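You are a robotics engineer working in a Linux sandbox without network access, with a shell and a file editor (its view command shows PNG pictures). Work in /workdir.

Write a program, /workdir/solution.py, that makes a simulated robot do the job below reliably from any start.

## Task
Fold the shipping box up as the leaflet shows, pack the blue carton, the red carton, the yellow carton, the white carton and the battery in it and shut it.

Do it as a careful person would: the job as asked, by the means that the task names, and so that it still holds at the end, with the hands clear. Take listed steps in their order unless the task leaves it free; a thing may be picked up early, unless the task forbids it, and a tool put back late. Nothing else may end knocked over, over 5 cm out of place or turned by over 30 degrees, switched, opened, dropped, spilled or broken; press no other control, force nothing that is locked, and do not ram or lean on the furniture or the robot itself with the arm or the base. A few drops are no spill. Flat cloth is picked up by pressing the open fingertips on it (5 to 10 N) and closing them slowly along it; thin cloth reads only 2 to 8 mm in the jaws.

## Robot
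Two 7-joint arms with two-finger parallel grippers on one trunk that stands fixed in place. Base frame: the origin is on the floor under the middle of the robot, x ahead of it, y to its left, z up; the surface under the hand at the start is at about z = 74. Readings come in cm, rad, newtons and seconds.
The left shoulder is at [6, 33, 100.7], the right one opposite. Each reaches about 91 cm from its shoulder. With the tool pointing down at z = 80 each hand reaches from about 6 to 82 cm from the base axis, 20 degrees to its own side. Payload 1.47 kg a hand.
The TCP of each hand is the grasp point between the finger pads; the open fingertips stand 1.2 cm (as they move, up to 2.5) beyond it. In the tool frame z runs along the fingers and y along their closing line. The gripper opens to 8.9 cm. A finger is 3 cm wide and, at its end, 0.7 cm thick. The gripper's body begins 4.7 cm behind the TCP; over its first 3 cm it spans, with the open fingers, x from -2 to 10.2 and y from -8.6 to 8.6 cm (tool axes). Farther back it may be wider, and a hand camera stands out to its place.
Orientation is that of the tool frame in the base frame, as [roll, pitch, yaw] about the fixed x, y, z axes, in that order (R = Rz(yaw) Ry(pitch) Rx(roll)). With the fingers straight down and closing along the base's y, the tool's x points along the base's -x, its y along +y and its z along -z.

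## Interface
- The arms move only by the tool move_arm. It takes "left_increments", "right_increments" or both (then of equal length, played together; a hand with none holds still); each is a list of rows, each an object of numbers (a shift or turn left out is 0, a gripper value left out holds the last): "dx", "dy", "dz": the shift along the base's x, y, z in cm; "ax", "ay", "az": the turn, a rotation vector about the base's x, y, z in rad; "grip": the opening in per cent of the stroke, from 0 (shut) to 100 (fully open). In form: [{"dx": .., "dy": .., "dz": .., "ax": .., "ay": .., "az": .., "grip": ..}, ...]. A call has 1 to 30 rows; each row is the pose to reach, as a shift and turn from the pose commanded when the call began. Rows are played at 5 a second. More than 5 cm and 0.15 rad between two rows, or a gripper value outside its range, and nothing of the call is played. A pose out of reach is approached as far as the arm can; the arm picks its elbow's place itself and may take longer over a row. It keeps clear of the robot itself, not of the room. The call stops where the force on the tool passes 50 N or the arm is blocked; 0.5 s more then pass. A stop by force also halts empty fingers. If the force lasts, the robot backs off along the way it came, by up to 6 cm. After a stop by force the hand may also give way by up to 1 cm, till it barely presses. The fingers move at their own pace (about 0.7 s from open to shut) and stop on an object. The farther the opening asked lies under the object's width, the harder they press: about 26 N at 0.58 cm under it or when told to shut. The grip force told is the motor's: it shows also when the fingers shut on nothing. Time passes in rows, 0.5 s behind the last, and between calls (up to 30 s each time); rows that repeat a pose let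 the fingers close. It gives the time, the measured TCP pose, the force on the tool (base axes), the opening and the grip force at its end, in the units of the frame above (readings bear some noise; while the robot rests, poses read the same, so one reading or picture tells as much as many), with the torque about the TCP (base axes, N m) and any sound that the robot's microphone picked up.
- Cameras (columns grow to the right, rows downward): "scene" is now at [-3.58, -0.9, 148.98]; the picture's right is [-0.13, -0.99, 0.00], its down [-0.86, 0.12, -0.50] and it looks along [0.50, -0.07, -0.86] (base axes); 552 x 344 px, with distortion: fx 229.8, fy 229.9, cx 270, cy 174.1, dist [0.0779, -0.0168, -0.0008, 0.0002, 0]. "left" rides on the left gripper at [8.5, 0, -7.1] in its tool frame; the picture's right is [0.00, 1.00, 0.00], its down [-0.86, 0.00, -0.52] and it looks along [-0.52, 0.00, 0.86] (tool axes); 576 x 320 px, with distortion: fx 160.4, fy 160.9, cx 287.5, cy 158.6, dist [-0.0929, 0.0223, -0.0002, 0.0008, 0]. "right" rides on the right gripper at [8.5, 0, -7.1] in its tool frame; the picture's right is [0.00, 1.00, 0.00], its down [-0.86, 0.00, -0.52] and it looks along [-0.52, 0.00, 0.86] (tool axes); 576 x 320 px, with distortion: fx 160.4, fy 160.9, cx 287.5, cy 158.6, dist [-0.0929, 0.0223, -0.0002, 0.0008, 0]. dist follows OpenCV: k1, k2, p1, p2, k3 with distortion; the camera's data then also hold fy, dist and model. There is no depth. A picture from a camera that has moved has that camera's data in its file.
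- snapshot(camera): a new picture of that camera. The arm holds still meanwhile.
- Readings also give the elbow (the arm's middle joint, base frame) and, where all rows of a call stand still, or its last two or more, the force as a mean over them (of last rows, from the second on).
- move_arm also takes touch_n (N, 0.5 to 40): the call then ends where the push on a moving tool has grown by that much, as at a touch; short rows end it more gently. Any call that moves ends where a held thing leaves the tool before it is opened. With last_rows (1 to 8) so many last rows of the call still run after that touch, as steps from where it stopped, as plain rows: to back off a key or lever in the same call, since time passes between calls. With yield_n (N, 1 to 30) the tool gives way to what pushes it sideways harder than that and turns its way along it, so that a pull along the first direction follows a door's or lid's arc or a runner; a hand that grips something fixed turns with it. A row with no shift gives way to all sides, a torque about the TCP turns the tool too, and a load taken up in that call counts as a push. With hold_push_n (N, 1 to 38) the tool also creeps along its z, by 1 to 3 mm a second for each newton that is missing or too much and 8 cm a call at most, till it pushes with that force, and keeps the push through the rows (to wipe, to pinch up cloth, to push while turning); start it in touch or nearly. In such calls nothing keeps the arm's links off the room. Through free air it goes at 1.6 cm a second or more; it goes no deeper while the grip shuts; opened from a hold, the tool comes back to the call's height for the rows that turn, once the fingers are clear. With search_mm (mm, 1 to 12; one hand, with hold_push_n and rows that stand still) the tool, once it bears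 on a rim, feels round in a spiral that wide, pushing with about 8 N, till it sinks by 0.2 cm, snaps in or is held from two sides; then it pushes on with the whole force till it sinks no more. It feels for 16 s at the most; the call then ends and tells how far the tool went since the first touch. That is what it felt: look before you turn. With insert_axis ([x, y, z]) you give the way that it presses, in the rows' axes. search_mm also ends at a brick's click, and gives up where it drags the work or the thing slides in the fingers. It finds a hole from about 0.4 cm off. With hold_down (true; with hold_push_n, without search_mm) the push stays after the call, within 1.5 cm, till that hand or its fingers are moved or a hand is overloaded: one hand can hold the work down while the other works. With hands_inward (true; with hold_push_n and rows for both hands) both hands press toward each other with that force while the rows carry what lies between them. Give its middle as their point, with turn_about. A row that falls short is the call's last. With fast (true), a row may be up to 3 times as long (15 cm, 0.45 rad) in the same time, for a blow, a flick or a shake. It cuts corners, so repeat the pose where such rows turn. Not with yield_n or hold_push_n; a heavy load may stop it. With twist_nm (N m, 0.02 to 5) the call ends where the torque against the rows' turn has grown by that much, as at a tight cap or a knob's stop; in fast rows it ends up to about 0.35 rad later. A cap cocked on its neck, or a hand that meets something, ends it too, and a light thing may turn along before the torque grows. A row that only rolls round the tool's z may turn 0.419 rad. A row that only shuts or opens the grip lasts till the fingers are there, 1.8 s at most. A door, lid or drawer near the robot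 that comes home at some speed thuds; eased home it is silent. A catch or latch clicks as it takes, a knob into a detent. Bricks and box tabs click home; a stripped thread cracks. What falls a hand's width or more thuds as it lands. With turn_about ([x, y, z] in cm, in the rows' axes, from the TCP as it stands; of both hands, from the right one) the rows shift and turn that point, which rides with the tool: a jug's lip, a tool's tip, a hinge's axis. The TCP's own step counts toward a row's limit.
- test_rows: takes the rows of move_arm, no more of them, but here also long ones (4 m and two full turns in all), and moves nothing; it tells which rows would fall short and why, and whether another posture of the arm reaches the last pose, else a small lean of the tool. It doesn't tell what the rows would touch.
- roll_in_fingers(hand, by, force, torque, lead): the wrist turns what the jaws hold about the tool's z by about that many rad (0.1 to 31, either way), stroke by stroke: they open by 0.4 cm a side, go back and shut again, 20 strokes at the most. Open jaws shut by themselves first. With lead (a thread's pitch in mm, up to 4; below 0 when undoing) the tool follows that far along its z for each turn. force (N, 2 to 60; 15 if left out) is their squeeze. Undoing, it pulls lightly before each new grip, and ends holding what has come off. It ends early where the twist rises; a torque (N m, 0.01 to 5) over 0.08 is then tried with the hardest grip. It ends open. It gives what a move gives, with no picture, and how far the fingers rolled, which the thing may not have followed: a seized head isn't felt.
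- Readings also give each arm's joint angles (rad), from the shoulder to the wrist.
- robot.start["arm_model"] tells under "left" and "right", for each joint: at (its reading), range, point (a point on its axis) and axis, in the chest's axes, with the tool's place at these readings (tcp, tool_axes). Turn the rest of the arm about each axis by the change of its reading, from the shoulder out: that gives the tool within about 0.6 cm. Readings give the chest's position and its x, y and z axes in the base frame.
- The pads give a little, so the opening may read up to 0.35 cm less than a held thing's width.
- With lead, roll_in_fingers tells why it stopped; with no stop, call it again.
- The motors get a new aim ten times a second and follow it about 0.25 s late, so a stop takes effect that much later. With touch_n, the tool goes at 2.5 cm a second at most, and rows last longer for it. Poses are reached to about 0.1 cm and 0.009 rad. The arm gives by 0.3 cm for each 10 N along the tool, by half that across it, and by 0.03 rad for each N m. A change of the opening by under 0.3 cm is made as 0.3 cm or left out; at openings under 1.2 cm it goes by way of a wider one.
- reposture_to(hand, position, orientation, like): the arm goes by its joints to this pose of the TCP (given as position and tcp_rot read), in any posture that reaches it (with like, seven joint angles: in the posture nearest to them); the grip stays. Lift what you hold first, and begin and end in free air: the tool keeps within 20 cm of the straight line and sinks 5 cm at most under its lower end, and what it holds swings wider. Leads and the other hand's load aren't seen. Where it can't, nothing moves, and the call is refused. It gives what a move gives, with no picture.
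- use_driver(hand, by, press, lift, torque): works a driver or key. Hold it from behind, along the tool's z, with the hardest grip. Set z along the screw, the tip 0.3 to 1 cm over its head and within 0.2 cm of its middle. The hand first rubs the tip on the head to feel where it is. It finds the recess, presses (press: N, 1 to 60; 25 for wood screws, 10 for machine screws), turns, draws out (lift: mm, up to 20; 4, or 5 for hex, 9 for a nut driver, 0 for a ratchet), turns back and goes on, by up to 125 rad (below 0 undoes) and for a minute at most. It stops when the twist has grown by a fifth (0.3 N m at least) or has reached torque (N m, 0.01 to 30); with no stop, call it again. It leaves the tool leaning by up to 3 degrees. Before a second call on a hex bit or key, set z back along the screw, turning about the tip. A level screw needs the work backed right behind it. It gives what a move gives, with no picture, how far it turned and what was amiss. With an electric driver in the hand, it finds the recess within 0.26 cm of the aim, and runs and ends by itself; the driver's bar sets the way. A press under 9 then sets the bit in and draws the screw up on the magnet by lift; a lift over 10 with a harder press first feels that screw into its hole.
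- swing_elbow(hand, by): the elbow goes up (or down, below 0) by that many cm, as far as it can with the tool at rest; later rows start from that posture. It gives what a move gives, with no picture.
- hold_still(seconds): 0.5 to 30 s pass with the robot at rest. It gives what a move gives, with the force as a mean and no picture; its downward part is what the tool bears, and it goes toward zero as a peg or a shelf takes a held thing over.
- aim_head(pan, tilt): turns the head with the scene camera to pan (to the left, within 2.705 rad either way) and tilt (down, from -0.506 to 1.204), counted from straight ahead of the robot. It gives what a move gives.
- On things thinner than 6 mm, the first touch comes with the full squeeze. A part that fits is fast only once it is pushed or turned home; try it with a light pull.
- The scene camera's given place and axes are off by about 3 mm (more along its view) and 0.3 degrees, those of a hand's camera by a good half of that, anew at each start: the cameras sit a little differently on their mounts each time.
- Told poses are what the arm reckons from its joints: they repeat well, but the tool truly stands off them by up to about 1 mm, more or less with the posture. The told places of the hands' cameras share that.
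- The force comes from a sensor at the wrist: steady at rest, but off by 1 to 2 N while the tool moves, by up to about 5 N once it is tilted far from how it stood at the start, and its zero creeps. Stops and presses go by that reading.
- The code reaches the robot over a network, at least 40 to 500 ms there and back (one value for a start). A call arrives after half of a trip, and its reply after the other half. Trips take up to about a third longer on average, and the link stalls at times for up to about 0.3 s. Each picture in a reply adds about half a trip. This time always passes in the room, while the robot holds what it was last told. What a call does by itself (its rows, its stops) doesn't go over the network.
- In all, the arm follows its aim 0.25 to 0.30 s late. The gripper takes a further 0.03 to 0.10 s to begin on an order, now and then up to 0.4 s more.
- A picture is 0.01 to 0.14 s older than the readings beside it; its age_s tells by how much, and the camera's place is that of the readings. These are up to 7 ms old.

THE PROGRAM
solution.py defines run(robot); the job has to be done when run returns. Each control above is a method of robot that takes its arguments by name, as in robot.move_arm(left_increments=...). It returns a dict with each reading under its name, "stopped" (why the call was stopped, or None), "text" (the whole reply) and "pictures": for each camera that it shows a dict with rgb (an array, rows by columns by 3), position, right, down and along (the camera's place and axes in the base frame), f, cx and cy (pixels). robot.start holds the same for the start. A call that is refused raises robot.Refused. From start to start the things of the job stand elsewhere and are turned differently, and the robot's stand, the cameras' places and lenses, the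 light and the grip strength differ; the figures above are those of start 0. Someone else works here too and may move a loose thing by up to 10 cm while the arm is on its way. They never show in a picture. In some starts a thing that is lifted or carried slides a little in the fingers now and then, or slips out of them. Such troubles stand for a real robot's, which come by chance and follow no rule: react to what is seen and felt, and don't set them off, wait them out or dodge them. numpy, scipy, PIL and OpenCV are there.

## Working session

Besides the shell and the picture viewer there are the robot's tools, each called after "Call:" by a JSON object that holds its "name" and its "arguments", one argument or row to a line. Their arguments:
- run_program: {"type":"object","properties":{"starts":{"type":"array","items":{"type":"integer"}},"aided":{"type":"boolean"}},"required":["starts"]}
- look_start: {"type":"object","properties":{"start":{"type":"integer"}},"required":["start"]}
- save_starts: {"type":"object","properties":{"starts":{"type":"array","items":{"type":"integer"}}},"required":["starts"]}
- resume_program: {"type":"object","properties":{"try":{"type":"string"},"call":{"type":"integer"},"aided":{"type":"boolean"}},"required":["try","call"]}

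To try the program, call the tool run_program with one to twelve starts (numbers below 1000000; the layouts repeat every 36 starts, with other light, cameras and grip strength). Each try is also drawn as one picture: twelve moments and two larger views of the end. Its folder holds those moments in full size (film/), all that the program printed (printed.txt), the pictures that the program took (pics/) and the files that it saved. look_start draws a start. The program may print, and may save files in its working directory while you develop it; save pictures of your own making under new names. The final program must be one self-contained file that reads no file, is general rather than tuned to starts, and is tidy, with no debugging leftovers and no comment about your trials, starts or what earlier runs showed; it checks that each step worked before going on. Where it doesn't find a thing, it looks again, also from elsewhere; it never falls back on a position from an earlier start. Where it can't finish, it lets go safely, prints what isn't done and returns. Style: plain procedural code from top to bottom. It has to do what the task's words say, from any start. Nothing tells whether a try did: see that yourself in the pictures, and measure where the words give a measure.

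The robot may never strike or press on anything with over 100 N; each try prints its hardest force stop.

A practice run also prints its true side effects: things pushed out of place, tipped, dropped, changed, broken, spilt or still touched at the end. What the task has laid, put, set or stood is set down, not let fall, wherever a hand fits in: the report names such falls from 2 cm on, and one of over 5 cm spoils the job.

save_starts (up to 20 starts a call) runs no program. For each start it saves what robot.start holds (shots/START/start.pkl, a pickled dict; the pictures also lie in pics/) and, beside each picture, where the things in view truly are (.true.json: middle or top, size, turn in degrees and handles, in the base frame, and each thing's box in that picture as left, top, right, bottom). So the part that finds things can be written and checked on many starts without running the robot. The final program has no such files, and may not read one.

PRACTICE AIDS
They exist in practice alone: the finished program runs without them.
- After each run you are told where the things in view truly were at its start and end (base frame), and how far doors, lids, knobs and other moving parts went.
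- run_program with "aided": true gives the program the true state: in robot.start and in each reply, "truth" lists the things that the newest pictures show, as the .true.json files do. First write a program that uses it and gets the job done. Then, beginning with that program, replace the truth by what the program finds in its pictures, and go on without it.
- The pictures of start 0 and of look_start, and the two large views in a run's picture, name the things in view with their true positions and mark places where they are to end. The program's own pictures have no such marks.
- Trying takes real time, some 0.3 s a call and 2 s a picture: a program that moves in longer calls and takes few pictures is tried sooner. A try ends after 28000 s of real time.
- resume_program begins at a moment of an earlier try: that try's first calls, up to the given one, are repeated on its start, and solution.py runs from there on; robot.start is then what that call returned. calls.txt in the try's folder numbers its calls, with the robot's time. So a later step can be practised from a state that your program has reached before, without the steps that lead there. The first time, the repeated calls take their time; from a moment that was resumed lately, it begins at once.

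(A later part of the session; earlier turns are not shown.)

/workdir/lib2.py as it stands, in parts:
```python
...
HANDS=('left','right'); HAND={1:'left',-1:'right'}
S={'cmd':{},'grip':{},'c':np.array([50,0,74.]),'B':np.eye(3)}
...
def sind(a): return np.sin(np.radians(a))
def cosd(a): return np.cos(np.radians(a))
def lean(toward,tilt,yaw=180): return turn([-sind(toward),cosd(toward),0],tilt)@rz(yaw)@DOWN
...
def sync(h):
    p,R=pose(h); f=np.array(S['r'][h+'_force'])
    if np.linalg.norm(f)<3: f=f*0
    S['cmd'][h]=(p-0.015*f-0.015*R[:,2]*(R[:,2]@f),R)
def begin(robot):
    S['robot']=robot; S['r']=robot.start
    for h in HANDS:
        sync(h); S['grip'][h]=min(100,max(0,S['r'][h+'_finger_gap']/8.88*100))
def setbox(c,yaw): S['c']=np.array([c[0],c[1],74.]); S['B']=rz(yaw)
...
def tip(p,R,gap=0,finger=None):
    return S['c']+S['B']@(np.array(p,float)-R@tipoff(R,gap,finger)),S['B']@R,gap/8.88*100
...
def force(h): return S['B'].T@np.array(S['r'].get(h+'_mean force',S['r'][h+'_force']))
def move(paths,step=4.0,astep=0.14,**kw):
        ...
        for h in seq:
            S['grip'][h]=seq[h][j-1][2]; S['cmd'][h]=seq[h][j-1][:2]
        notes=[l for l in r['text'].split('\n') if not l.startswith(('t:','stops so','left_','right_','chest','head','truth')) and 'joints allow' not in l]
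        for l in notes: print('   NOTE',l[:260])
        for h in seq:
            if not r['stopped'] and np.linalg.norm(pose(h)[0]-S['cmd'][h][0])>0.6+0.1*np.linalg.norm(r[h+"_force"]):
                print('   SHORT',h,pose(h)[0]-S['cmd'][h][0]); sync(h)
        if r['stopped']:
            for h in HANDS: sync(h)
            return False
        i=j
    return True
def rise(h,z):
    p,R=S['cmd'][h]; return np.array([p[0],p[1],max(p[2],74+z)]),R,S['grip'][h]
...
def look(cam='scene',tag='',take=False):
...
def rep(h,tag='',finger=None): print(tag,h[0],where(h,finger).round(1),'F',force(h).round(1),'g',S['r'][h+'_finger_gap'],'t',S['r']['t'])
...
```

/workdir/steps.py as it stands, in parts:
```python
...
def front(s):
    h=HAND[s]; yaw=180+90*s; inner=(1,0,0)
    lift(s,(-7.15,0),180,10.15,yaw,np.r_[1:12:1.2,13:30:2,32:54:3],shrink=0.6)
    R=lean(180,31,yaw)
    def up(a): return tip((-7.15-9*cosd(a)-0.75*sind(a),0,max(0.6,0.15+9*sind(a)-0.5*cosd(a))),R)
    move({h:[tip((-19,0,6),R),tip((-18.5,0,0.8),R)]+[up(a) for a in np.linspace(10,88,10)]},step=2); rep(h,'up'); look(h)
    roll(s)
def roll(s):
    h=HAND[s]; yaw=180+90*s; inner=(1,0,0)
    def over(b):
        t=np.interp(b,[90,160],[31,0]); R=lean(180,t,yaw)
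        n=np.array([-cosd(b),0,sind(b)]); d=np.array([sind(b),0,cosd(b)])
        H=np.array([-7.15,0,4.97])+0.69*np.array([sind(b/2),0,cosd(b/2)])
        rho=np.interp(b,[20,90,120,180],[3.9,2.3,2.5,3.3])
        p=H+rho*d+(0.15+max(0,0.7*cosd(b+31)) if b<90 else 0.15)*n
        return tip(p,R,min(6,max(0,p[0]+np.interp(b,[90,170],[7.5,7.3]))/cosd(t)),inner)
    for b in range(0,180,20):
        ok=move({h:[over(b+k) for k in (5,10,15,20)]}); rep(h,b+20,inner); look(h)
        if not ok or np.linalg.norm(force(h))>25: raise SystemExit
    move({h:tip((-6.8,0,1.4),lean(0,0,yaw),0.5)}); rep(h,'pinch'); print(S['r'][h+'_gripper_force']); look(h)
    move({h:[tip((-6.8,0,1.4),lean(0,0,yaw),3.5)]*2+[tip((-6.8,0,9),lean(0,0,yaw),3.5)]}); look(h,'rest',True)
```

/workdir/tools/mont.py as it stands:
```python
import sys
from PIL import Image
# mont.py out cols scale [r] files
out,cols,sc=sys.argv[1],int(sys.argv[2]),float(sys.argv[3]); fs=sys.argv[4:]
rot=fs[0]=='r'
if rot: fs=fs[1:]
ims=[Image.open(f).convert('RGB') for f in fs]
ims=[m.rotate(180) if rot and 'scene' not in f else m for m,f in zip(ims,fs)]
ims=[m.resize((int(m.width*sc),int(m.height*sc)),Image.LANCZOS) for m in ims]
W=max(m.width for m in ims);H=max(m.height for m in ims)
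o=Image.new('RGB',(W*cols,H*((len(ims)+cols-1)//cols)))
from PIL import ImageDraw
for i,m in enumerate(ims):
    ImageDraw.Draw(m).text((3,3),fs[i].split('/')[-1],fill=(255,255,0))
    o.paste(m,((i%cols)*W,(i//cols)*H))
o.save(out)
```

Call:
{"name": "resume_program", "arguments": {
  "try": "023_start26",
  "call": 47,
  "aided": true
}}

```text
start 26: the program ran to its end; ended at 158 s after 20 calls; force stops 0; side effects: order box is still touched; order box front is still touched; order box inner is still touched; order box left side is still touched; picture: runs/028_start26/film.png
truly, at the start (base frame, cm): shipping box middle [42.8, -6.5, 74.1], turned -95.0 degrees; carton middle [63.1, -27.7, 75.0], turned 95.0 degrees; shipping box inside top [42.9, -6.5, 74.3], turned -95.0 degrees; carton middle [39.1, 17.5, 75.0], turned 117.0 degrees; carton middle [50.7, -27.2, 74.9], turned -70.0 degrees; carton middle [50.8, 23.1, 75.0], turned -21.0 degrees; battery middle [65.8, 28.1, 74.8], turned -55.0 degrees; polish bottle middle [39.2, 32.0, 78.4], turned -90.0 degrees; shipping box right back ear middle [51.3, -18.9, 74.1], turned to 0.0 degrees (shut 90.0, open 0.0); duster middle [54.8, 36.1, 76.0], its own corners [[48.4, 43.3, 76.8], [53.5, 35.3, 74.1], [51.8, 30.9, 75.9], [60.0, 44.0, 74.1]], 26% lying open; shipping box right lid wing middle [60.7, -18.6, 74.1], turned to 0.0 degrees (shut 90.0, open 0.0); oil bottle middle [39.2, 38.5, 77.8], turned -90.0 degrees; shipping box left side middle [43.8, 5.0, 74.1], turned to 0.0 degrees (shut 90.0, open 0.0); shipping box left back ear middle [53.3, 4.1, 74.1], turned to 0.0 degrees (shut 90.0, open 0.0); shipping box right side middle [41.8, -18.1, 74.1], turned to 0.0 degrees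 (shut 90.0, open 0.0); pick tin middle [32.2, 35.5, 75.4], turned -90.0 degrees
truly, at the end (base frame, cm): shipping box middle [43.4, -6.2, 74.1], turned -95.0 degrees; carton middle [63.1, -27.7, 75.0], turned 95.0 degrees; shipping box inside top [43.6, -6.2, 74.3], turned -95.0 degrees; carton middle [39.1, 17.5, 75.0], turned 117.0 degrees; carton middle [50.7, -27.2, 74.9], turned -70.0 degrees; carton middle [50.8, 23.1, 75.0], turned -21.0 degrees; battery middle [65.8, 28.1, 74.8], turned -55.0 degrees; shipping box wall top middle [37.2, -5.7, 79.1], turned to 48.9 degrees (shut 90.0, open 0.0); shipping box inner wall middle [39.7, -5.9, 79.8], turned to 21.0 degrees (shut 90.0, open 0.0); shipping box front wall middle [36.6, -5.6, 76.5], turned to 97.2 degrees (shut 90.0, open 0.0); shipping box back wall middle [53.0, -7.0, 74.2], turned to 0.4 degrees (shut 90.0, open 0.0); shipping box left side middle [44.2, 3.6, 76.5], turned to 74.8 degrees (shut 90.0, open 0.0); shipping box left back ear middle [53.7, 2.8, 76.4], turned to -1.0 degrees (shut 90.0, open 0.0); shipping box right front ear middle [37.8, -13.4, 77.1], turned to 129.5 degrees (shut 90.0, open 0.0); shipping box right side middle [42.6, -15.9, 76.5], turned to 75.1 degrees (shut 90.0, open 0.0); shipping box right back ear middle [52.1, -16.8, 76.4], turned to -1.2 degrees (shut 90.0, open 0.0)
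truly, parts that move: shipping box right back ear turns from 90 (shut) to 0 (open) degrees: 0 at the start, -1.3 to 0 on the way, -1.2 at the end; shipping box right lid wing turns from 90 (shut) to 0 (open) degrees: 0 at the start, 0 to 0 on the way, 0 at the end; shipping box left side turns from 90 (shut) to 0 (open) degrees: 0 at the start, 0 to 80 on the way, 74.8 at the end; shipping box left back ear turns from 90 (shut) to 0 (open) degrees: 0 at the start, -1.1 to 0 on the way, -1 at the end; shipping box right side turns from 90 (shut) to 0 (open) degrees: 0 at the start, 0 to 79.6 on the way, 75.1 at the end; shipping box back wall turns from 90 (shut) to 0 (open) degrees: 0.1 at the start, 0.1 to 0.4 on the way, 0.4 at the end; shipping box inner wall turns from 90 (shut) to 0 (open) degrees: 1.1 at the start, 0.6 to 21 on the way, 21 at the end; shipping box wall top turns from 90 (shut) to 0 (open) degrees: 1.3 at the start, 1 to 49 on the way, 48.9 at the end
hold l [3.8 2.8 0.5] F [-7.3  5.  35.5] g 0.0 t 125.4
brace l [3.7 2.8 0.6] F [ 7.4 -6.6 24. ] g 0.0 t 126.5
[-17.37   0.15   0.05] [-11.51   0.6    1.2 ]
lifted r [-12.7   0.1   7.2] F [-3.1  0.6 -0.3] g 6.08 t 137.2
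  box[43.5, -6.3, 74.1] -5/0  : fw=44 iw=9 lbe=-1 lfe=97 ls=73 rbe=-1 rfe=97 rs=80 wt=14
up r [-8.2  0.   9.2] F [-2.  -0.5  0. ] g 0.0 t 143.7
  box[43.4, -6.2, 74.1] -5/0  : fw=81 iw=6 lbe=-1 lfe=97 ls=73 rfe=97 rs=80 wt=10
20 r [-6.2  0.1  9.6] F [-1.7 -0.1  0.8] g 1.44 t 145.9
  box[43.4, -6.2, 74.1] -5/0  : fw=92 iw=6 lbe=-1 lfe=97 ls=73 rbe=-1 rfe=98 rs=80 wt=11
40 r [-5.   0.1  8.7] F [-2.  -0.2  2.8] g 2.91 t 148.2
  box[43.4, -6.2, 74.1] -5/0  : fw=95 iw=12 lbe=-1 lfe=106 ls=73 rbe=-1 rfe=123 rs=79 wt=18
60 r [-4.2  0.1  7.5] F [-1.6  0.5  4.4] g 3.81 t 150.4
  box[43.4, -6.2, 74.1] -5/0  : fw=97 iw=13 lbe=-1 lfe=115 ls=72 rbe=-1 rfe=133 rs=78 wt=31
80 r [-4.1  0.1  6.4] F [-0.7  0.2  6.6] g 3.84 t 152.7
  box[43.4, -6.2, 74.1] -5/0  : fw=97 iw=13 lbe=-1 lfe=118 ls=72 rbe=-1 rfe=131 rs=77 wt=45
100 r [-4.   0.2  6.1] F [-3.1 -2.4 18. ] g 3.78 t 154.9
  box[43.4, -6.2, 74.1] -5/0  : fw=98 iw=14 lbe=-1 lfe=122 ls=74 rbe=-1 rfe=133 rs=76 wt=49
120 r [-3.5  0.1  5.9] F [-1.6 -7.2 32.2] g 3.65 t 157.2
  box[43.4, -6.2, 74.1] -5/0  : fw=97 iw=20 lbe=-1 lfe=125 ls=75 rbe=-1 rfe=130 rs=75 wt=49
```

```bash
cd /workdir && python3 - <<'E'
s=open('steps.py').read()
s=s.replace("""    R=lean(180,31,yaw)
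    def up(a): return tip((-7.15-9*cosd(a)-0.75*sind(a),0,max(0.6,0.15+9*sind(a)-0.5*cosd(a))),R)
    move({h:[tip((-19,0,6),R),tip((-18.5,0,0.8),R)]+""","""    clamp(-s,2.5)
    R=lean(180,31,yaw)
    def up(a): return tip((-7.15-9*cosd(a)-0.75*sind(a),1.5*s,max(0.6,0.15+9*sind(a)-0.5*cosd(a))),R)
    move({h:[tip((-19,1.5*s,6),R),tip((-18.5,1.5*s,0.8),R)]+""")
s=s.replace("H=np.array([-7.15,0,4.97])","H=np.array([-7.15,1.5*s,4.97])").replace("(-6.8,0,","(-6.8,1.5*s,")
s+='''def clamp(s,u):
    h=HAND[s]; R=lean(0,0); Q=lean(-90*s,1.5)
    move({h:[rise(h,6),tip((u,9.7*s,7),R,4),tip((u,9.7*s,1.0),R,4),tip((u,9.15*s,0.9),Q,0.8),tip((u,9.15*s,0.9),Q,0),tip((u,9.15*s,0.9),Q,0),tip((u,9.15*s,0.5),Q,0)]}); rep(h,'clamp'); look(h)
'''
open('steps.py','w').write(s)
E
cat lib2.py steps.py > solution.py; cat >> solution.py <<'E'
def run(robot):
  try:
    begin(robot); setbox((43.6,-6.5),-5.5)
    front(-1); look('scene')
  except SystemExit: pass
E
```

```text
(no output)
```

Call:
{"name": "resume_program", "arguments": {
  "try": "023_start26",
  "call": 47,
  "aided": true
}}

```text
start 26: the program ran to its end; ended at 173 s after 32 calls; force stops 0; side effects: order box left side is still touched; picture: runs/029_start26/film.png
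truly, at the start (base frame, cm): shipping box middle [42.8, -6.5, 74.1], turned -95.0 degrees; carton middle [63.1, -27.7, 75.0], turned 95.0 degrees; shipping box inside top [42.9, -6.5, 74.3], turned -95.0 degrees; carton middle [39.1, 17.5, 75.0], turned 117.0 degrees; carton middle [50.7, -27.2, 74.9], turned -70.0 degrees; carton middle [50.8, 23.1, 75.0], turned -21.0 degrees; battery middle [65.8, 28.1, 74.8], turned -55.0 degrees; polish bottle middle [39.2, 32.0, 78.4], turned -90.0 degrees; shipping box right back ear middle [51.3, -18.9, 74.1], turned to 0.0 degrees (shut 90.0, open 0.0); duster middle [54.8, 36.1, 76.0], its own corners [[48.4, 43.3, 76.8], [53.5, 35.3, 74.1], [51.8, 30.9, 75.9], [60.0, 44.0, 74.1]], 26% lying open; shipping box right lid wing middle [60.7, -18.6, 74.1], turned to 0.0 degrees (shut 90.0, open 0.0); oil bottle middle [39.2, 38.5, 77.8], turned -90.0 degrees; shipping box left side middle [43.8, 5.0, 74.1], turned to 0.0 degrees (shut 90.0, open 0.0); shipping box left back ear middle [53.3, 4.1, 74.1], turned to 0.0 degrees (shut 90.0, open 0.0); shipping box right side middle [41.8, -18.1, 74.1], turned to 0.0 degrees (shut 90.0, open 0.0); pick tin middle [32.2, 35.5, 75.4], turned -90.0 degrees
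truly, at the end (base frame, cm): shipping box middle [43.4, -6.4, 74.1], turned -96.0 degrees; carton middle [63.1, -27.7, 75.0], turned 95.0 degrees; shipping box inside top [43.6, -6.4, 74.3], turned -96.0 degrees; carton middle [39.1, 17.5, 75.0], turned 117.0 degrees; carton middle [50.7, -27.2, 74.9], turned -70.0 degrees; carton middle [50.8, 23.1, 75.0], turned -21.0 degrees; battery middle [65.8, 28.1, 74.8], turned -55.0 degrees; shipping box left side middle [44.3, 2.7, 76.6], turned to 91.8 degrees (shut 90.0, open 0.0); shipping box inner wall middle [35.4, -5.6, 80.1], turned to 33.1 degrees (shut 90.0, open 0.0); shipping box left back ear middle [53.7, 1.8, 76.5], turned to -1.0 degrees (shut 90.0, open 0.0); shipping box wall top middle [33.4, -5.4, 78.3], turned to 56.2 degrees (shut 90.0, open 0.0); shipping box front wall middle [34.8, -5.5, 76.1], turned to 52.0 degrees (shut 90.0, open 0.0); shipping box left front ear middle [37.2, 0.4, 76.5], turned to 89.6 degrees (shut 90.0, open 0.0); shipping box right front ear middle [35.9, -12.4, 77.0], turned to 88.6 degrees (shut 90.0, open 0.0); shipping box back wall middle [52.9, -7.3, 74.1], turned to 0.1 degrees (shut 90.0, open 0.0); shipping box right side middle [42.5, -15.9, 76.5], turned to 79.6 degrees (shut 90.0, open 0.0)
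truly, parts that move: shipping box right back ear turns from 90 (shut) to 0 (open) degrees: 0 at the start, -1.3 to 0 on the way, -1.2 at the end; shipping box right lid wing turns from 90 (shut) to 0 (open) degrees: 0 at the start, 0 to 0 on the way, 0 at the end; shipping box left side turns from 90 (shut) to 0 (open) degrees: 0 at the start, 0 to 91.9 on the way, 91.8 at the end; shipping box left back ear turns from 90 (shut) to 0 (open) degrees: 0 at the start, -1.1 to 0 on the way, -1 at the end; shipping box right side turns from 90 (shut) to 0 (open) degrees: 0 at the start, 0 to 90.2 on the way, 79.6 at the end; shipping box back wall turns from 90 (shut) to 0 (open) degrees: 0.1 at the start, 0 to 0.1 on the way, 0.1 at the end; shipping box inner wall turns from 90 (shut) to 0 (open) degrees: 1.1 at the start, 0.5 to 61.1 on the way, 33.1 at the end; shipping box wall top turns from 90 (shut) to 0 (open) degrees: 1.3 at the start, 1.2 to 98 on the way, 56.2 at the end
brace l [2.2 1.6 0.3] F [-0.2  1.5 21.3] g 0.0 t 123.6
[-17.17   0.14   0.07] [-9.31  0.71  0.8 ]
lifted r [-12.5   0.1   7.1] F [-2.8 -0.1 -0.1] g 6.08 t 134.1
  box[43.7, -6.5, 74.1] -5/0  : fw=45 iw=9 lbe=-1 lfe=97 ls=80 rbe=-1 rfe=97 rs=80 wt=11
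clamp l [2.2 9.4 0.4] F [-2.1  1.3  6.8] g 0.29 t 140.3
  box[43.4, -6.3, 74.1] -5/0  : fw=18 lbe=-1 lfe=97 ls=92 rfe=97 rs=79 wt=1
up r [-8.3 -1.4  9.2] F [-2.  -0.4 -1. ] g 0.0 t 145.9
  box[43.6, -6.4, 74.2] -5/0  : fw=81 iw=6 lbe=-1 lfe=97 ls=92 rfe=97 rs=79 wt=7
20 r [-6.3 -1.4  9.6] F [-1.8 -0.2  1. ] g 1.44 t 148.1
  box[43.6, -6.4, 74.1] -5/0  : fw=91 iw=7 lbe=-1 lfe=97 ls=92 rfe=97 rs=79 wt=9
40 r [-5.  -1.3  8.7] F [-2.3 -0.4  3.7] g 2.91 t 150.3
  box[43.6, -6.4, 74.1] -5/0  : fw=91 iw=13 lbe=-1 lfe=103 ls=92 rfe=97 rs=79 wt=21
60 r [-4.3 -1.4  7.4] F [-0.9  0.3  4.2] g 3.78 t 152.6
  box[43.6, -6.4, 74.1] -5/0  : fw=91 iw=13 lbe=-1 lfe=106 ls=92 rfe=97 rs=79 wt=39
80 r [-4.1 -1.3  6.4] F [0.5 0.2 6. ] g 3.84 t 154.8
  box[43.6, -6.4, 74.1] -5/0  : fw=91 iw=18 lbe=-1 lfe=104 ls=92 rfe=99 rs=82 wt=51
100 r [-4.2 -1.3  5.4] F [0.2 0.1 4.6] g 3.58 t 157.6
  box[43.6, -6.4, 74.1] -5/0  : fw=89 iw=18 lbe=-1 lfe=97 ls=92 rfe=98 rs=85 wt=69
120 r [-4.2 -1.3  4.5] F [-1.3 -1.   8.1] g 3.26 t 159.8
  box[43.6, -6.4, 74.1] -5/0  : fw=89 iw=33 lbe=-1 lfe=97 ls=92 rfe=97 rs=88 wt=75
140 r [-4.5 -1.3  3.4] F [0.2 0.1 3.7] g 2.82 t 162.0
  box[43.6, -6.4, 74.1] -5/0  : fw=90 iw=38 lbe=-1 lfe=95 ls=92 rfe=93 rs=90 wt=92
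160 r [-5.1 -1.3  2.6] F [-2.  -0.4  7.8] g 2.18 t 164.8
  box[43.6, -6.4, 74.1] -5/0  : fw=90 iw=53 lbe=-1 lfe=92 ls=92 rfe=91 rs=90 wt=98
180 r [-5.4 -1.3  2.4] F [-0.3 -4.4 19.2] g 1.92 t 167.2
  box[43.6, -6.4, 74.1] -5/0  : fw=89 iw=61 lbe=-1 lfe=91 ls=92 rfe=90 rs=90 wt=97
pinch r [-6.4 -1.3  2.4] F [-3.2 -7.2 29.4] g 1.92 t 168.8
21.3
  box[43.6, -6.4, 74.1] -5/0  : fw=89 iw=61 lbe=-1 lfe=91 ls=92 rfe=90 rs=90 wt=97
  box[43.4, -6.4, 74.1] -6/0  rest: fw=52 iw=33 lbe=-1 lfe=90 ls=92 rfe=89 rs=80 wt=56
  box[43.4, -6.4, 74.1] -6/0  : fw=52 iw=33 lbe=-1 lfe=90 ls=92 rfe=89 rs=80 wt=56
```

```bash
cd /workdir && sed -n '46,60p' runs/029_start26/calls.txt; python3 - <<'E'
s=open('steps.py').read()
i=s.index("def roll(s):"); j=s.index("def clamp")
s=s[:i]+'''def roll(s):
    h=HAND[s]; yaw=180+90*s; inner=(1,0,0); v=1.5*s
    def over(b):
        t=np.interp(b,[50,115],[31,0]); R=lean(180,t,yaw)
        n=np.array([-cosd(b),0,sind(b)]); d=np.array([sind(b),0,cosd(b)])
        w=np.interp(b,[0,20,90,180],[0,12,52,62])
        H=np.array([-7.15,v,4.97])+0.69*np.array([sind(w),0,cosd(w)])
        rho=np.interp(b,[0,70,160],[4.2,4.2,3.7])
        p=H+rho*d+(0.15+max(0,0.7*cosd(b+t)))*n
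        return tip(p,R,min(6,max(0,p[0]+7.3)/cosd(t)),inner)
    for b in range(0,180,20):
        ok=move({h:[over(b+k) for k in (5,10,15,20)]}); rep(h,b+20,inner); look(h)
        if not ok or np.linalg.norm(force(h))>25: raise SystemExit
    R=lean(0,0,yaw)
    move({h:[tip((-6.8,v,1.6),R,0)]*3}); rep(h,'pinch'); print(S['r'][h+'_gripper_force']); look(h)
    move({h:[tip((-6.8,v,z),R,0) for z in (1.3,1.0,0.7,0.5)]}); rep(h,'down'); print(S['r'][h+'_gripper_force']); look(h)
    move({h:[tip((-6.8,v,1.0),R,3.5)]*2+[tip((-6.8,v,9),R,3.5)]}); look(h,'rest',True)
'''+s[j:]
open('steps.py','w').write(s)
E
cat lib2.py steps.py > solution.py; cat >> solution.py <<'E'
def run(robot):
  try:
    begin(robot); setbox((43.6,-6.4),-5.5)
    roll(-1); look('scene')
  except SystemExit: pass
E
```

```text
46 120.9 s snapshot
47 122.5 s move_arm
48 123.6 s move_arm
49 127.4 s move_arm
50 134.1 s move_arm
51 134.5 s snapshot
52 136.1 s move_arm
53 140.3 s move_arm
54 140.6 s snapshot
55 145.9 s move_arm
56 146.2 s snapshot
57 148.1 s move_arm
58 148.4 s snapshot
59 150.3 s move_arm
60 150.7 s snapshot
```

Call:
{"name": "resume_program", "arguments": {
  "try": "029_start26",
  "call": 56,
  "aided": true
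}}

```text
start 26: the program ran to its end; ended at 161 s after 12 calls; force stops 0; side effects: order box front is still touched; order box inner is still touched; order box left side is still touched; picture: runs/030_start26/film.png
truly, at the start (base frame, cm): shipping box middle [42.8, -6.5, 74.1], turned -95.0 degrees; carton middle [63.1, -27.7, 75.0], turned 95.0 degrees; shipping box inside top [42.9, -6.5, 74.3], turned -95.0 degrees; carton middle [39.1, 17.5, 75.0], turned 117.0 degrees; carton middle [50.7, -27.2, 74.9], turned -70.0 degrees; carton middle [50.8, 23.1, 75.0], turned -21.0 degrees; battery middle [65.8, 28.1, 74.8], turned -55.0 degrees; polish bottle middle [39.2, 32.0, 78.4], turned -90.0 degrees; shipping box right back ear middle [51.3, -18.9, 74.1], turned to 0.0 degrees (shut 90.0, open 0.0); duster middle [54.8, 36.1, 76.0], its own corners [[48.4, 43.3, 76.8], [53.5, 35.3, 74.1], [51.8, 30.9, 75.9], [60.0, 44.0, 74.1]], 26% lying open; shipping box right lid wing middle [60.7, -18.6, 74.1], turned to 0.0 degrees (shut 90.0, open 0.0); oil bottle middle [39.2, 38.5, 77.8], turned -90.0 degrees; shipping box left side middle [43.8, 5.0, 74.1], turned to 0.0 degrees (shut 90.0, open 0.0); shipping box left back ear middle [53.3, 4.1, 74.1], turned to 0.0 degrees (shut 90.0, open 0.0); shipping box right side middle [41.8, -18.1, 74.1], turned to 0.0 degrees (shut 90.0, open 0.0); pick tin middle [32.2, 35.5, 75.4], turned -90.0 degrees
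truly, at the end (base frame, cm): shipping box middle [43.7, -6.4, 74.1], turned -95.0 degrees; carton middle [63.1, -27.7, 75.0], turned 95.0 degrees; shipping box inside top [43.9, -6.4, 74.3], turned -95.0 degrees; carton middle [39.1, 17.5, 75.0], turned 117.0 degrees; carton middle [50.7, -27.2, 74.9], turned -70.0 degrees; carton middle [50.8, 23.1, 75.0], turned -21.0 degrees; battery middle [65.8, 28.1, 74.8], turned -55.0 degrees; shipping box wall top middle [36.9, -5.8, 79.1], turned to 65.3 degrees (shut 90.0, open 0.0); shipping box left side middle [44.4, 2.6, 76.6], turned to 91.8 degrees (shut 90.0, open 0.0); shipping box inner wall middle [39.4, -6.0, 78.3], turned to 48.0 degrees (shut 90.0, open 0.0); shipping box front wall middle [36.6, -5.8, 76.6], turned to 90.4 degrees (shut 90.0, open 0.0); shipping box right front ear middle [36.7, -12.2, 76.7], turned to 96.2 degrees (shut 90.0, open 0.0); shipping box left back ear middle [53.9, 1.9, 76.5], turned to -1.0 degrees (shut 90.0, open 0.0); shipping box right side middle [42.9, -15.6, 76.6], turned to 87.0 degrees (shut 90.0, open 0.0); shipping box back wall middle [53.2, -7.2, 74.1], turned to 0.0 degrees (shut 90.0, open 0.0); shipping box left lid wing middle [63.4, 2.5, 74.2], turned to 0.1 degrees (shut 90.0, open 0.0)
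truly, parts that move: shipping box right back ear turns from 90 (shut) to 0 (open) degrees: 0 at the start, -1.3 to 0 on the way, -1.2 at the end; shipping box right lid wing turns from 90 (shut) to 0 (open) degrees: 0 at the start, 0 to 0 on the way, 0 at the end; shipping box left side turns from 90 (shut) to 0 (open) degrees: 0 at the start, 0 to 91.9 on the way, 91.8 at the end; shipping box left back ear turns from 90 (shut) to 0 (open) degrees: 0 at the start, -1.1 to 0 on the way, -1 at the end; shipping box right side turns from 90 (shut) to 0 (open) degrees: 0 at the start, 0 to 87 on the way, 87 at the end; shipping box back wall turns from 90 (shut) to 0 (open) degrees: 0.1 at the start, 0 to 0.1 on the way, 0 at the end; shipping box inner wall turns from 90 (shut) to 0 (open) degrees: 1.1 at the start, 0.5 to 48 on the way, 48 at the end; shipping box wall top turns from 90 (shut) to 0 (open) degrees: 1.3 at the start, 1.2 to 65.3 on the way, 65.3 at the end
20 r [-6.1 -1.5  9.9] F [-2.1 -0.3  1.2] g 1.31 t 148.1
  box[43.6, -6.4, 74.1] -5/0  : fw=91 iw=7 lbe=-1 lfe=97 ls=92 rfe=97 rs=79 wt=9
40 r [-4.5 -1.5  9.1] F [-2.8 -0.5  2.6] g 3.26 t 150.3
  box[43.6, -6.4, 74.1] -5/0  : fw=91 iw=14 lbe=-1 lfe=106 ls=92 rfe=97 rs=79 wt=21
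60 r [-3.2 -1.4  7.9] F [-2.3  0.2  2.3] g 4.54 t 152.6
  box[43.7, -6.4, 74.1] -5/0  : fw=91 iw=13 lbe=-1 lfe=109 ls=92 rfe=98 rs=79 wt=41
80 r [-2.5 -1.5  6.4] F [-1.1 -0.2  3.3] g 4.86 t 154.8
  box[43.7, -6.4, 74.1] -5/0  : fw=91 iw=20 lbe=-1 lfe=110 ls=92 rfe=99 rs=83 wt=55
100 r [-2.3 -1.5  5.1] F [-0.   1.1  4. ] g 4.86 t 157.0
  box[43.7, -6.4, 74.1] -5/0  : fw=91 iw=31 lbe=-1 lfe=98 ls=92 rfe=99 rs=85 wt=62
   NOTE stopped in row 4 (right hand): the held thing left the tool; the commanded pose is now the measured one
120 r [-3.  -1.5  3.8] F [-0.9  0.2  1.8] g 4.19 t 159.9
  box[43.7, -6.4, 74.1] -5/0  : fw=90 iw=48 lbe=-1 lfe=97 ls=92 rfe=96 rs=87 wt=65
```

```bash
cd /workdir && python3 - <<'E'
s=open('lib2.py').read()
s=s.replace("""            for h in HANDS: sync(h)
            return False
""","""            for h in HANDS: sync(h)
            if 'left the tool' not in r['text']: return False
            j=i+int(r['text'].split('stopped in row ')[1].split()[0])-1
""")
open('lib2.py','w').write(s)
E
cat lib2.py steps.py > solution.py; cat >> solution.py <<'E'
def run(robot):
  try:
    begin(robot); setbox((43.6,-6.4),-5.5)
    roll(-1); look('scene')
  except SystemExit: pass
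E
```

```text
(no output)
```

Call:
{"name": "resume_program", "arguments": {
  "try": "029_start26",
  "call": 56,
  "aided": true
}}

```text
start 26: the program ran to its end; ended at 181 s after 28 calls; force stops 0; side effects: order box left side is still touched; picture: runs/031_start26/film.png
truly, at the start (base frame, cm): shipping box middle [42.8, -6.5, 74.1], turned -95.0 degrees; carton middle [63.1, -27.7, 75.0], turned 95.0 degrees; shipping box inside top [42.9, -6.5, 74.3], turned -95.0 degrees; carton middle [39.1, 17.5, 75.0], turned 117.0 degrees; carton middle [50.7, -27.2, 74.9], turned -70.0 degrees; carton middle [50.8, 23.1, 75.0], turned -21.0 degrees; battery middle [65.8, 28.1, 74.8], turned -55.0 degrees; polish bottle middle [39.2, 32.0, 78.4], turned -90.0 degrees; shipping box right back ear middle [51.3, -18.9, 74.1], turned to 0.0 degrees (shut 90.0, open 0.0); duster middle [54.8, 36.1, 76.0], its own corners [[48.4, 43.3, 76.8], [53.5, 35.3, 74.1], [51.8, 30.9, 75.9], [60.0, 44.0, 74.1]], 26% lying open; shipping box right lid wing middle [60.7, -18.6, 74.1], turned to 0.0 degrees (shut 90.0, open 0.0); oil bottle middle [39.2, 38.5, 77.8], turned -90.0 degrees; shipping box left side middle [43.8, 5.0, 74.1], turned to 0.0 degrees (shut 90.0, open 0.0); shipping box left back ear middle [53.3, 4.1, 74.1], turned to 0.0 degrees (shut 90.0, open 0.0); shipping box right side middle [41.8, -18.1, 74.1], turned to 0.0 degrees (shut 90.0, open 0.0); pick tin middle [32.2, 35.5, 75.4], turned -90.0 degrees
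truly, at the end (base frame, cm): shipping box middle [43.6, -6.4, 74.2], turned -95.0 degrees; carton middle [63.1, -27.7, 75.0], turned 95.0 degrees; shipping box inside top [43.8, -6.4, 74.3], turned -95.0 degrees; carton middle [39.1, 17.5, 75.0], turned 117.0 degrees; carton middle [50.7, -27.2, 74.9], turned -70.0 degrees; carton middle [50.8, 23.1, 75.0], turned -21.0 degrees; battery middle [65.8, 28.1, 74.8], turned -55.0 degrees; shipping box left side middle [44.4, 2.7, 76.6], turned to 91.7 degrees (shut 90.0, open 0.0); shipping box inner wall middle [35.7, -5.7, 79.6], turned to 63.7 degrees (shut 90.0, open 0.0); shipping box left back ear middle [53.9, 1.9, 76.5], turned to -1.0 degrees (shut 90.0, open 0.0); shipping box wall top middle [33.6, -5.5, 78.3], turned to 39.8 degrees (shut 90.0, open 0.0); shipping box front wall middle [35.0, -5.7, 76.1], turned to 52.1 degrees (shut 90.0, open 0.0); shipping box left front ear middle [37.3, 0.3, 76.5], turned to 89.6 degrees (shut 90.0, open 0.0); shipping box right front ear middle [36.2, -12.5, 77.0], turned to 88.2 degrees (shut 90.0, open 0.0); shipping box back wall middle [53.2, -7.2, 74.2], turned to -0.0 degrees (shut 90.0, open 0.0); shipping box right side middle [42.8, -15.9, 76.5], turned to 79.6 degrees (shut 90.0, open 0.0)
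truly, parts that move: shipping box right back ear turns from 90 (shut) to 0 (open) degrees: 0 at the start, 0 to 0 on the way, 0 at the end; shipping box right lid wing turns from 90 (shut) to 0 (open) degrees: 0 at the start, 0 to 0 on the way, 0 at the end; shipping box left side turns from 90 (shut) to 0 (open) degrees: 0 at the start, 0 to 91.8 on the way, 91.7 at the end; shipping box left back ear turns from 90 (shut) to 0 (open) degrees: 0 at the start, -1.1 to 0 on the way, -1 at the end; shipping box right side turns from 90 (shut) to 0 (open) degrees: 0 at the start, 0 to 88.3 on the way, 79.6 at the end; shipping box inner wall turns from 90 (shut) to 0 (open) degrees: 5.5 at the start, 5.5 to 110.4 on the way, 63.7 at the end; shipping box wall top turns from 90 (shut) to 0 (open) degrees: 7.2 at the start, 7.2 to 69.8 on the way, 39.8 at the end; shipping box front wall turns from 90 (shut) to 0 (open) degrees: 81 at the start, 52.1 to 91.3 on the way, 52.1 at the end
20 r [-6.1 -1.5  9.9] F [-1.9 -0.5  1.2] g 1.31 t 148.1
  box[43.6, -6.4, 74.1] -5/0  : fw=91 iw=7 lbe=-1 lfe=97 ls=92 rfe=97 rs=79 wt=9
40 r [-4.5 -1.5  9.2] F [-2.6 -0.5  2.6] g 3.26 t 150.2
  box[43.6, -6.4, 74.1] -5/0  : fw=91 iw=13 lbe=-1 lfe=106 ls=92 rfe=97 rs=79 wt=21
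60 r [-3.2 -1.4  7.9] F [-2.  -0.2  2.5] g 4.51 t 152.6
  box[43.7, -6.4, 74.1] -5/0  : fw=91 iw=13 lbe=-1 lfe=109 ls=92 rfe=98 rs=80 wt=41
80 r [-2.4 -1.5  6.5] F [-0.3  0.7  3.4] g 4.86 t 154.8
  box[43.7, -6.4, 74.1] -5/0  : fw=91 iw=19 lbe=-1 lfe=108 ls=92 rfe=99 rs=83 wt=55
100 r [-2.5 -1.4  5. ] F [-1.2 -0.   5.2] g 4.74 t 157.6
  box[43.7, -6.4, 74.1] -5/0  : fw=91 iw=31 lbe=-1 lfe=97 ls=92 rfe=99 rs=85 wt=63
   NOTE stopped in row 4 (right hand): the held thing left the tool; the commanded pose is now the measured one
120 r [-3.  -1.4  3.7] F [-0.7  0.1  4.5] g 4.16 t 161.6
  box[43.7, -6.4, 74.1] -5/0  : fw=90 iw=49 lbe=-1 lfe=97 ls=92 rfe=96 rs=87 wt=66
   NOTE stopped in row 4 (right hand): the held thing left the tool; the commanded pose is now the measured one
140 r [-3.9 -1.4  2.8] F [-0.5  0.1  4. ] g 3.39 t 165.5
  box[43.7, -6.4, 74.1] -5/0  : fw=90 iw=66 lbe=-1 lfe=97 ls=92 rfe=93 rs=87 wt=69
   NOTE stopped in row 4 (right hand): the held thing left the tool; the commanded pose is now the measured one
160 r [-5.2 -1.5  1.9] F [-0.6  0.  -0.2] g 2.21 t 169.9
  box[43.6, -6.4, 74.2] -5/0  : fw=89 iw=91 lbe=-1 lfe=90 ls=92 rfe=90 rs=88 wt=68
180 r [-6.1 -1.5  1.8] F [-0.3 -0.5  3.7] g 1.15 t 172.1
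  box[43.7, -6.3, 74.2] -5/0  : fw=90 iw=107 lbe=-1 lfe=90 ls=92 rfe=90 rs=88 wt=70
pinch r [-6.8 -1.5  1.7] F [-1.8 -2.3  5.4] g 0.96 t 174.4
19.1
  box[43.7, -6.3, 74.2] -5/0  : fw=90 iw=110 lbe=-1 lfe=90 ls=92 rfe=90 rs=88 wt=70
down r [-6.8 -1.3  1.2] F [-8.2 -4.7 22.5] g 0.96 t 176.7
19.3
  box[43.7, -6.3, 74.2] -5/0  : fw=90 iw=110 lbe=-1 lfe=90 ls=92 rfe=90 rs=88 wt=70
  box[43.6, -6.4, 74.2] -5/0  rest: fw=52 iw=64 lbe=-1 lfe=90 ls=92 rfe=88 rs=80 wt=40
  box[43.6, -6.4, 74.2] -5/0  : fw=52 iw=64 lbe=-1 lfe=90 ls=92 rfe=88 rs=80 wt=40
```

```bash
cd /workdir && ls runs/031_start26/pics/*.png | tail -6; python3 tools/mont.py view/a.png 2 1.6 $(ls runs/031_start26/pics/*.png | tail -6 | head -5)
```

```text
runs/031_start26/pics/102_right.png
runs/031_start26/pics/104_right.png
runs/031_start26/pics/107_right.png
runs/031_start26/pics/109_right.png
runs/031_start26/pics/111_right.png
runs/031_start26/pics/112_scene.png
```

View /workdir/view/a.png

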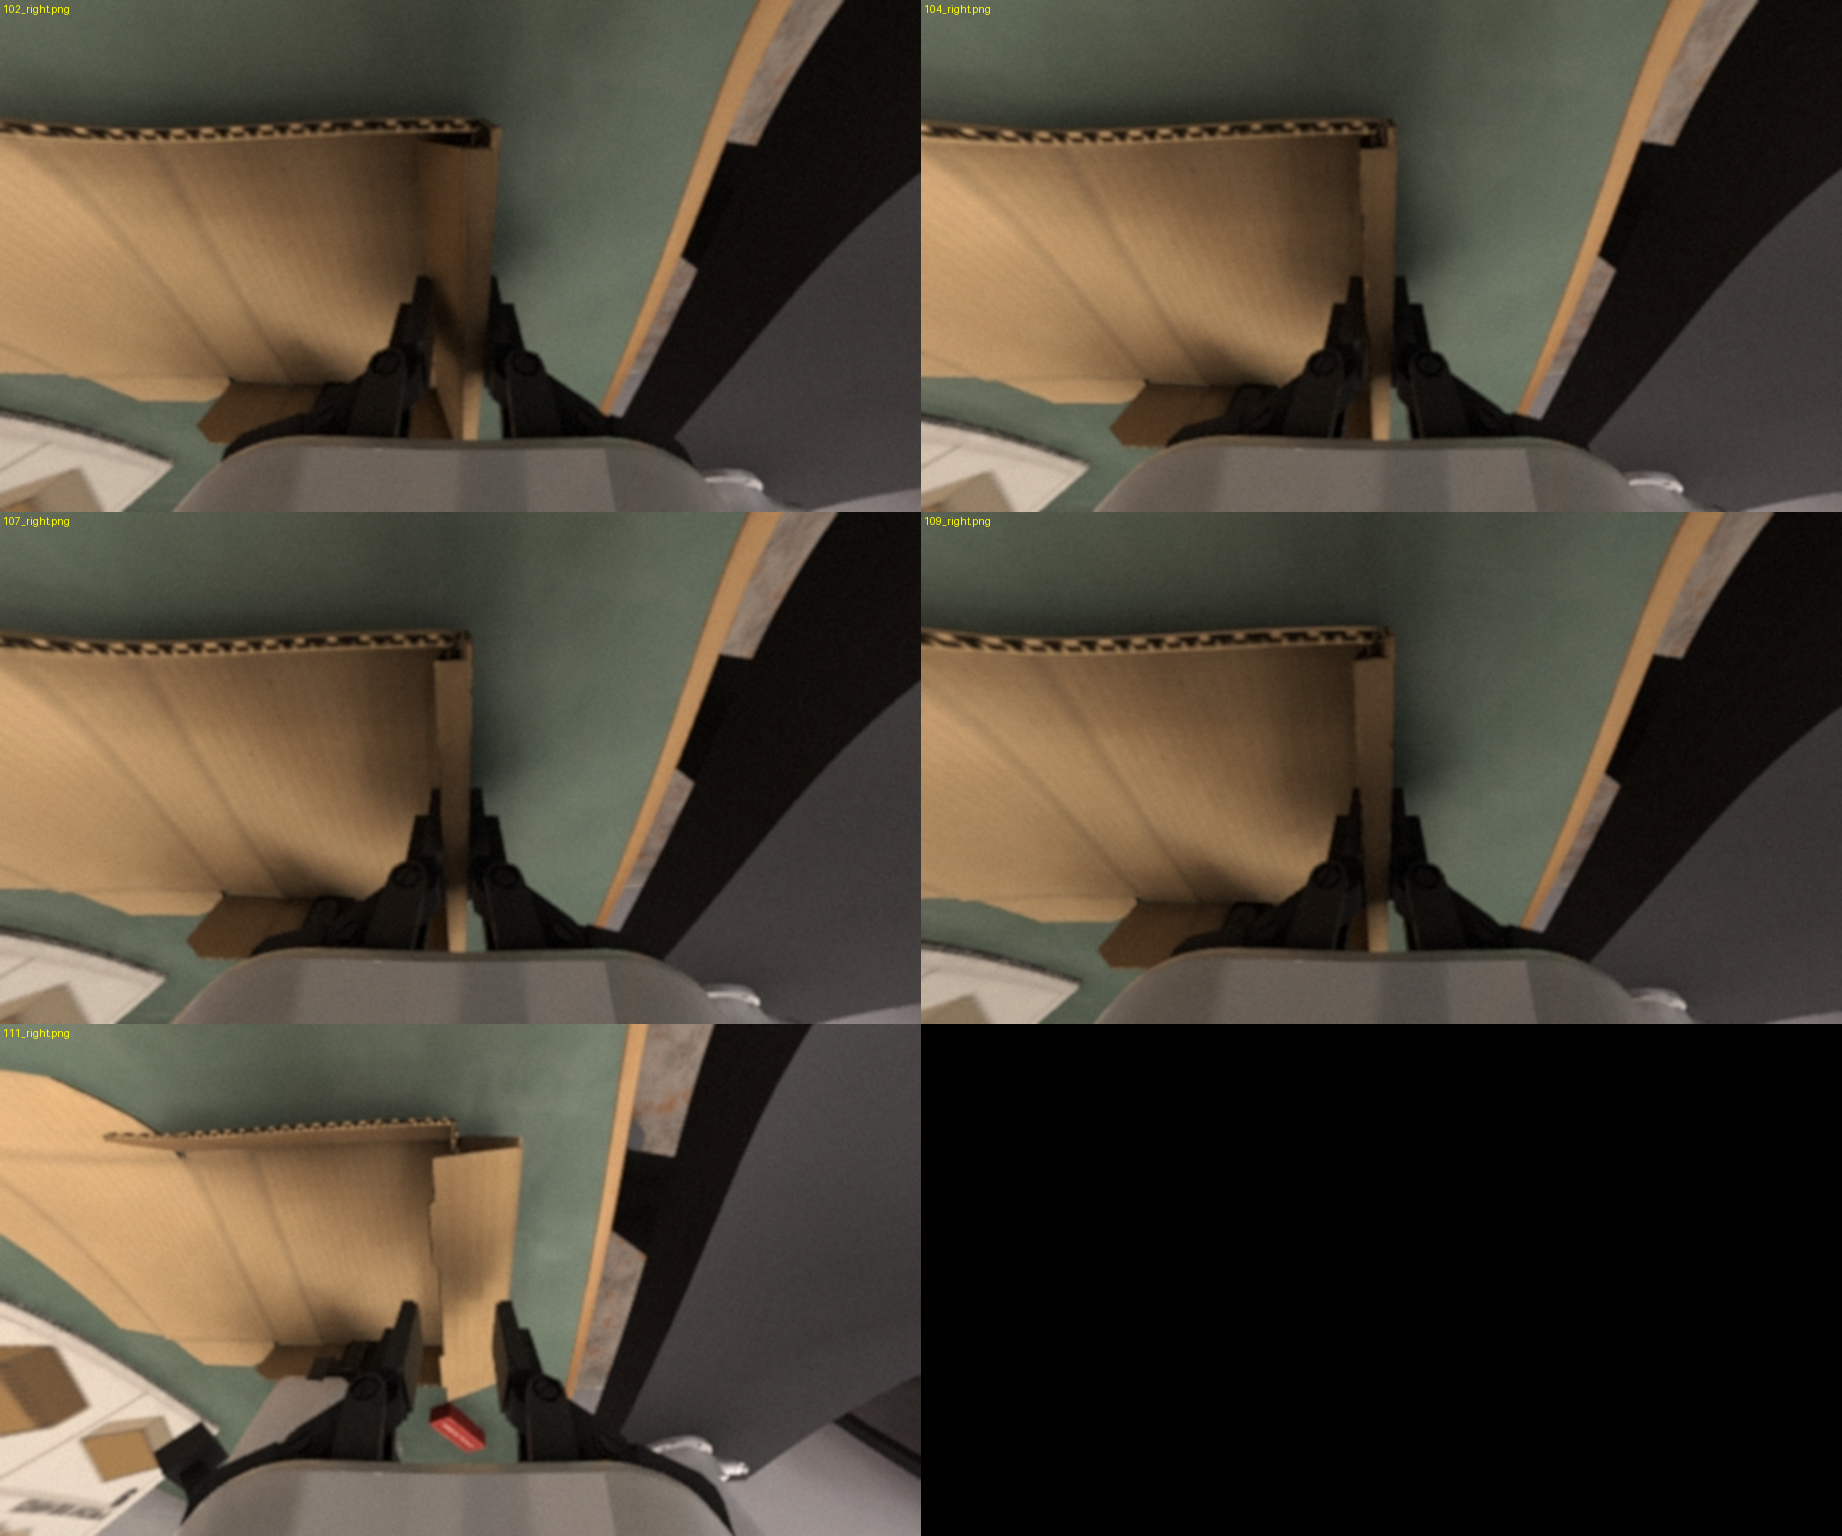

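```bash
cd /workdir && tail -n 9 runs/031_start26/calls.txt; cat >> steps.py <<'E'
def seat(s):
    h=HAND[s]; o=HAND[-s]; R=lean(-90*s,35); v=-6.5*s
    p,Q=S['cmd'][o]
    move({o:[(p,Q,35),(p+Z*8,Q,35),tip((-3,v*1.3,10),R),tip((-6.6,v,8),R),tip((-6.6,v,6),R)]}); rep(o,'over')
    move({o:[tip((-6.6,v,z),R) for z in (5.6,5.2,4.9,4.6)]}); rep(o,'press'); look(h)
    p,Q=S['cmd'][h]
    move({h:[(p,Q,15)]*2}); rep(o,'eased'); rep(h); look(h)
    move({h:[(p,Q,0)]*2}); rep(o,'shut'); rep(h); look(h)
    move({h:[(p,Q,35)]*2+[(p+Z*8,Q,35)]}); look(h)
    move({o:tip((-6.6,v*1.3,10),R)}); look(h,'rest',True)
E
cat lib2.py steps.py > solution.py; cat >> solution.py <<'E'
def run(robot):
  try:
    begin(robot); setbox((43.7,-6.3),-5.5); S['grip']['right']=0
    seat(-1); look('scene')
  except SystemExit: pass
E
```

```text
76 172.1 s move_arm
77 172.5 s snapshot
78 174.4 s move_arm
79 174.7 s snapshot
80 176.7 s move_arm
81 177.0 s snapshot
82 179.4 s move_arm
83 179.8 s snapshot
84 180.3 s snapshot
```

Call:
{"name": "resume_program", "arguments": {
  "try": "031_start26",
  "call": 79,
  "aided": true
}}

```text
start 26: the program ran to its end; ended at 191 s after 12 calls; force stops 0; side effects: none; picture: runs/032_start26/film.png
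truly, at the start (base frame, cm): shipping box middle [42.8, -6.5, 74.1], turned -95.0 degrees; carton middle [63.1, -27.7, 75.0], turned 95.0 degrees; shipping box inside top [42.9, -6.5, 74.3], turned -95.0 degrees; carton middle [39.1, 17.5, 75.0], turned 117.0 degrees; carton middle [50.7, -27.2, 74.9], turned -70.0 degrees; carton middle [50.8, 23.1, 75.0], turned -21.0 degrees; battery middle [65.8, 28.1, 74.8], turned -55.0 degrees; polish bottle middle [39.2, 32.0, 78.4], turned -90.0 degrees; shipping box right back ear middle [51.3, -18.9, 74.1], turned to 0.0 degrees (shut 90.0, open 0.0); duster middle [54.8, 36.1, 76.0], its own corners [[48.4, 43.3, 76.8], [53.5, 35.3, 74.1], [51.8, 30.9, 75.9], [60.0, 44.0, 74.1]], 26% lying open; shipping box right lid wing middle [60.7, -18.6, 74.1], turned to 0.0 degrees (shut 90.0, open 0.0); oil bottle middle [39.2, 38.5, 77.8], turned -90.0 degrees; shipping box left side middle [43.8, 5.0, 74.1], turned to 0.0 degrees (shut 90.0, open 0.0); shipping box left back ear middle [53.3, 4.1, 74.1], turned to 0.0 degrees (shut 90.0, open 0.0); shipping box right side middle [41.8, -18.1, 74.1], turned to 0.0 degrees (shut 90.0, open 0.0); pick tin middle [32.2, 35.5, 75.4], turned -90.0 degrees
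truly, at the end (base frame, cm): shipping box middle [44.0, -6.3, 74.2], turned -96.0 degrees; carton middle [63.1, -27.7, 75.0], turned 95.0 degrees; shipping box inside top [44.2, -6.3, 74.3], turned -96.0 degrees; carton middle [39.1, 17.5, 75.0], turned 117.0 degrees; carton middle [50.7, -27.2, 74.9], turned -70.0 degrees; carton middle [50.8, 23.1, 75.0], turned -21.0 degrees; shipping box inner wall middle [36.1, -5.4, 79.6], turned to 65.1 degrees (shut 90.0, open 0.0); shipping box wall top middle [34.0, -5.2, 78.3], turned to 39.6 degrees (shut 90.0, open 0.0); shipping box left front ear middle [37.8, 1.1, 77.0], turned to 88.5 degrees (shut 90.0, open 0.0); shipping box front wall middle [35.4, -5.4, 76.1], turned to 52.2 degrees (shut 90.0, open 0.0); shipping box right front ear middle [36.4, -12.2, 77.0], turned to 88.4 degrees (shut 90.0, open 0.0); shipping box left side middle [45.0, 3.2, 76.5], turned to 80.1 degrees (shut 90.0, open 0.0); shipping box right side middle [43.0, -15.8, 76.5], turned to 79.6 degrees (shut 90.0, open 0.0); shipping box left back ear middle [54.5, 2.3, 76.5], turned to -1.0 degrees (shut 90.0, open 0.0); shipping box back wall middle [53.5, -7.3, 74.2], turned to -0.0 degrees (shut 90.0, open 0.0); shipping box right back ear middle [52.4, -16.9, 76.5], turned to -1.2 degrees (shut 90.0, open 0.0)
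truly, parts that move: shipping box right back ear turns from 90 (shut) to 0 (open) degrees: 0 at the start, -1.2 to 0 on the way, -1.2 at the end; shipping box right lid wing turns from 90 (shut) to 0 (open) degrees: 0 at the start, 0 to 0 on the way, 0 at the end; shipping box left side turns from 90 (shut) to 0 (open) degrees: 0 at the start, 0 to 91.8 on the way, 80.1 at the end; shipping box left back ear turns from 90 (shut) to 0 (open) degrees: 0 at the start, -1.1 to 0 on the way, -1 at the end; shipping box right side turns from 90 (shut) to 0 (open) degrees: 0 at the start, 0 to 88.3 on the way, 79.6 at the end; shipping box inner wall turns from 90 (shut) to 0 (open) degrees: 5.5 at the start, 5.5 to 110.4 on the way, 65.1 at the end; shipping box wall top turns from 90 (shut) to 0 (open) degrees: 7.2 at the start, 7.2 to 70.1 on the way, 39.6 at the end; shipping box front wall turns from 90 (shut) to 0 (open) degrees: 81 at the start, 52.2 to 91.3 on the way, 52.2 at the end
over l [-6.7  6.4  6. ] F [-0.1 -0.1 -0.1] g 0.0 t 178.7
press l [-6.6  6.5  5.3] F [-7.1  4.  20.4] g 0.0 t 180.4
  box[43.7, -6.4, 74.1] -5/0  : fw=90 iw=110 lbe=-1 lfe=90 ls=92 rfe=90 rs=88 wt=70
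eased l [-6.6  6.4  5.4] F [-6.4  3.5 20.2] g 0.0 t 182.6
 r [-6.8 -1.5  1.7] F [ 0.2  0.  -0.3] g 1.34 t 182.6
  box[43.8, -6.4, 74.1] -5/0  : fw=90 iw=109 lbe=-1 lfe=90 ls=92 rfe=90 rs=88 wt=69
shut l [-6.5  6.4  5.3] F [-5.5  3.1 19.5] g 0.0 t 184.6
 r [-6.7 -1.6  1.7] F [ 0.3 -0.2 -0.1] g 0.93 t 184.6
  box[43.8, -6.4, 74.2] -5/0  : fw=90 iw=110 lbe=-1 lfe=90 ls=92 rfe=90 rs=88 wt=70
  box[43.8, -6.4, 74.1] -5/0  : fw=90 iw=109 lbe=-1 lfe=90 ls=92 rfe=90 rs=88 wt=69
  box[44.0, -6.3, 74.2] -6/0  rest: fw=52 iw=65 lbe=-1 lfe=88 ls=80 rfe=88 rs=80 wt=40
  box[44.0, -6.3, 74.2] -6/0  : fw=52 iw=65 lbe=-1 lfe=88 ls=80 rbe=-1 rfe=88 rs=80 wt=40
```

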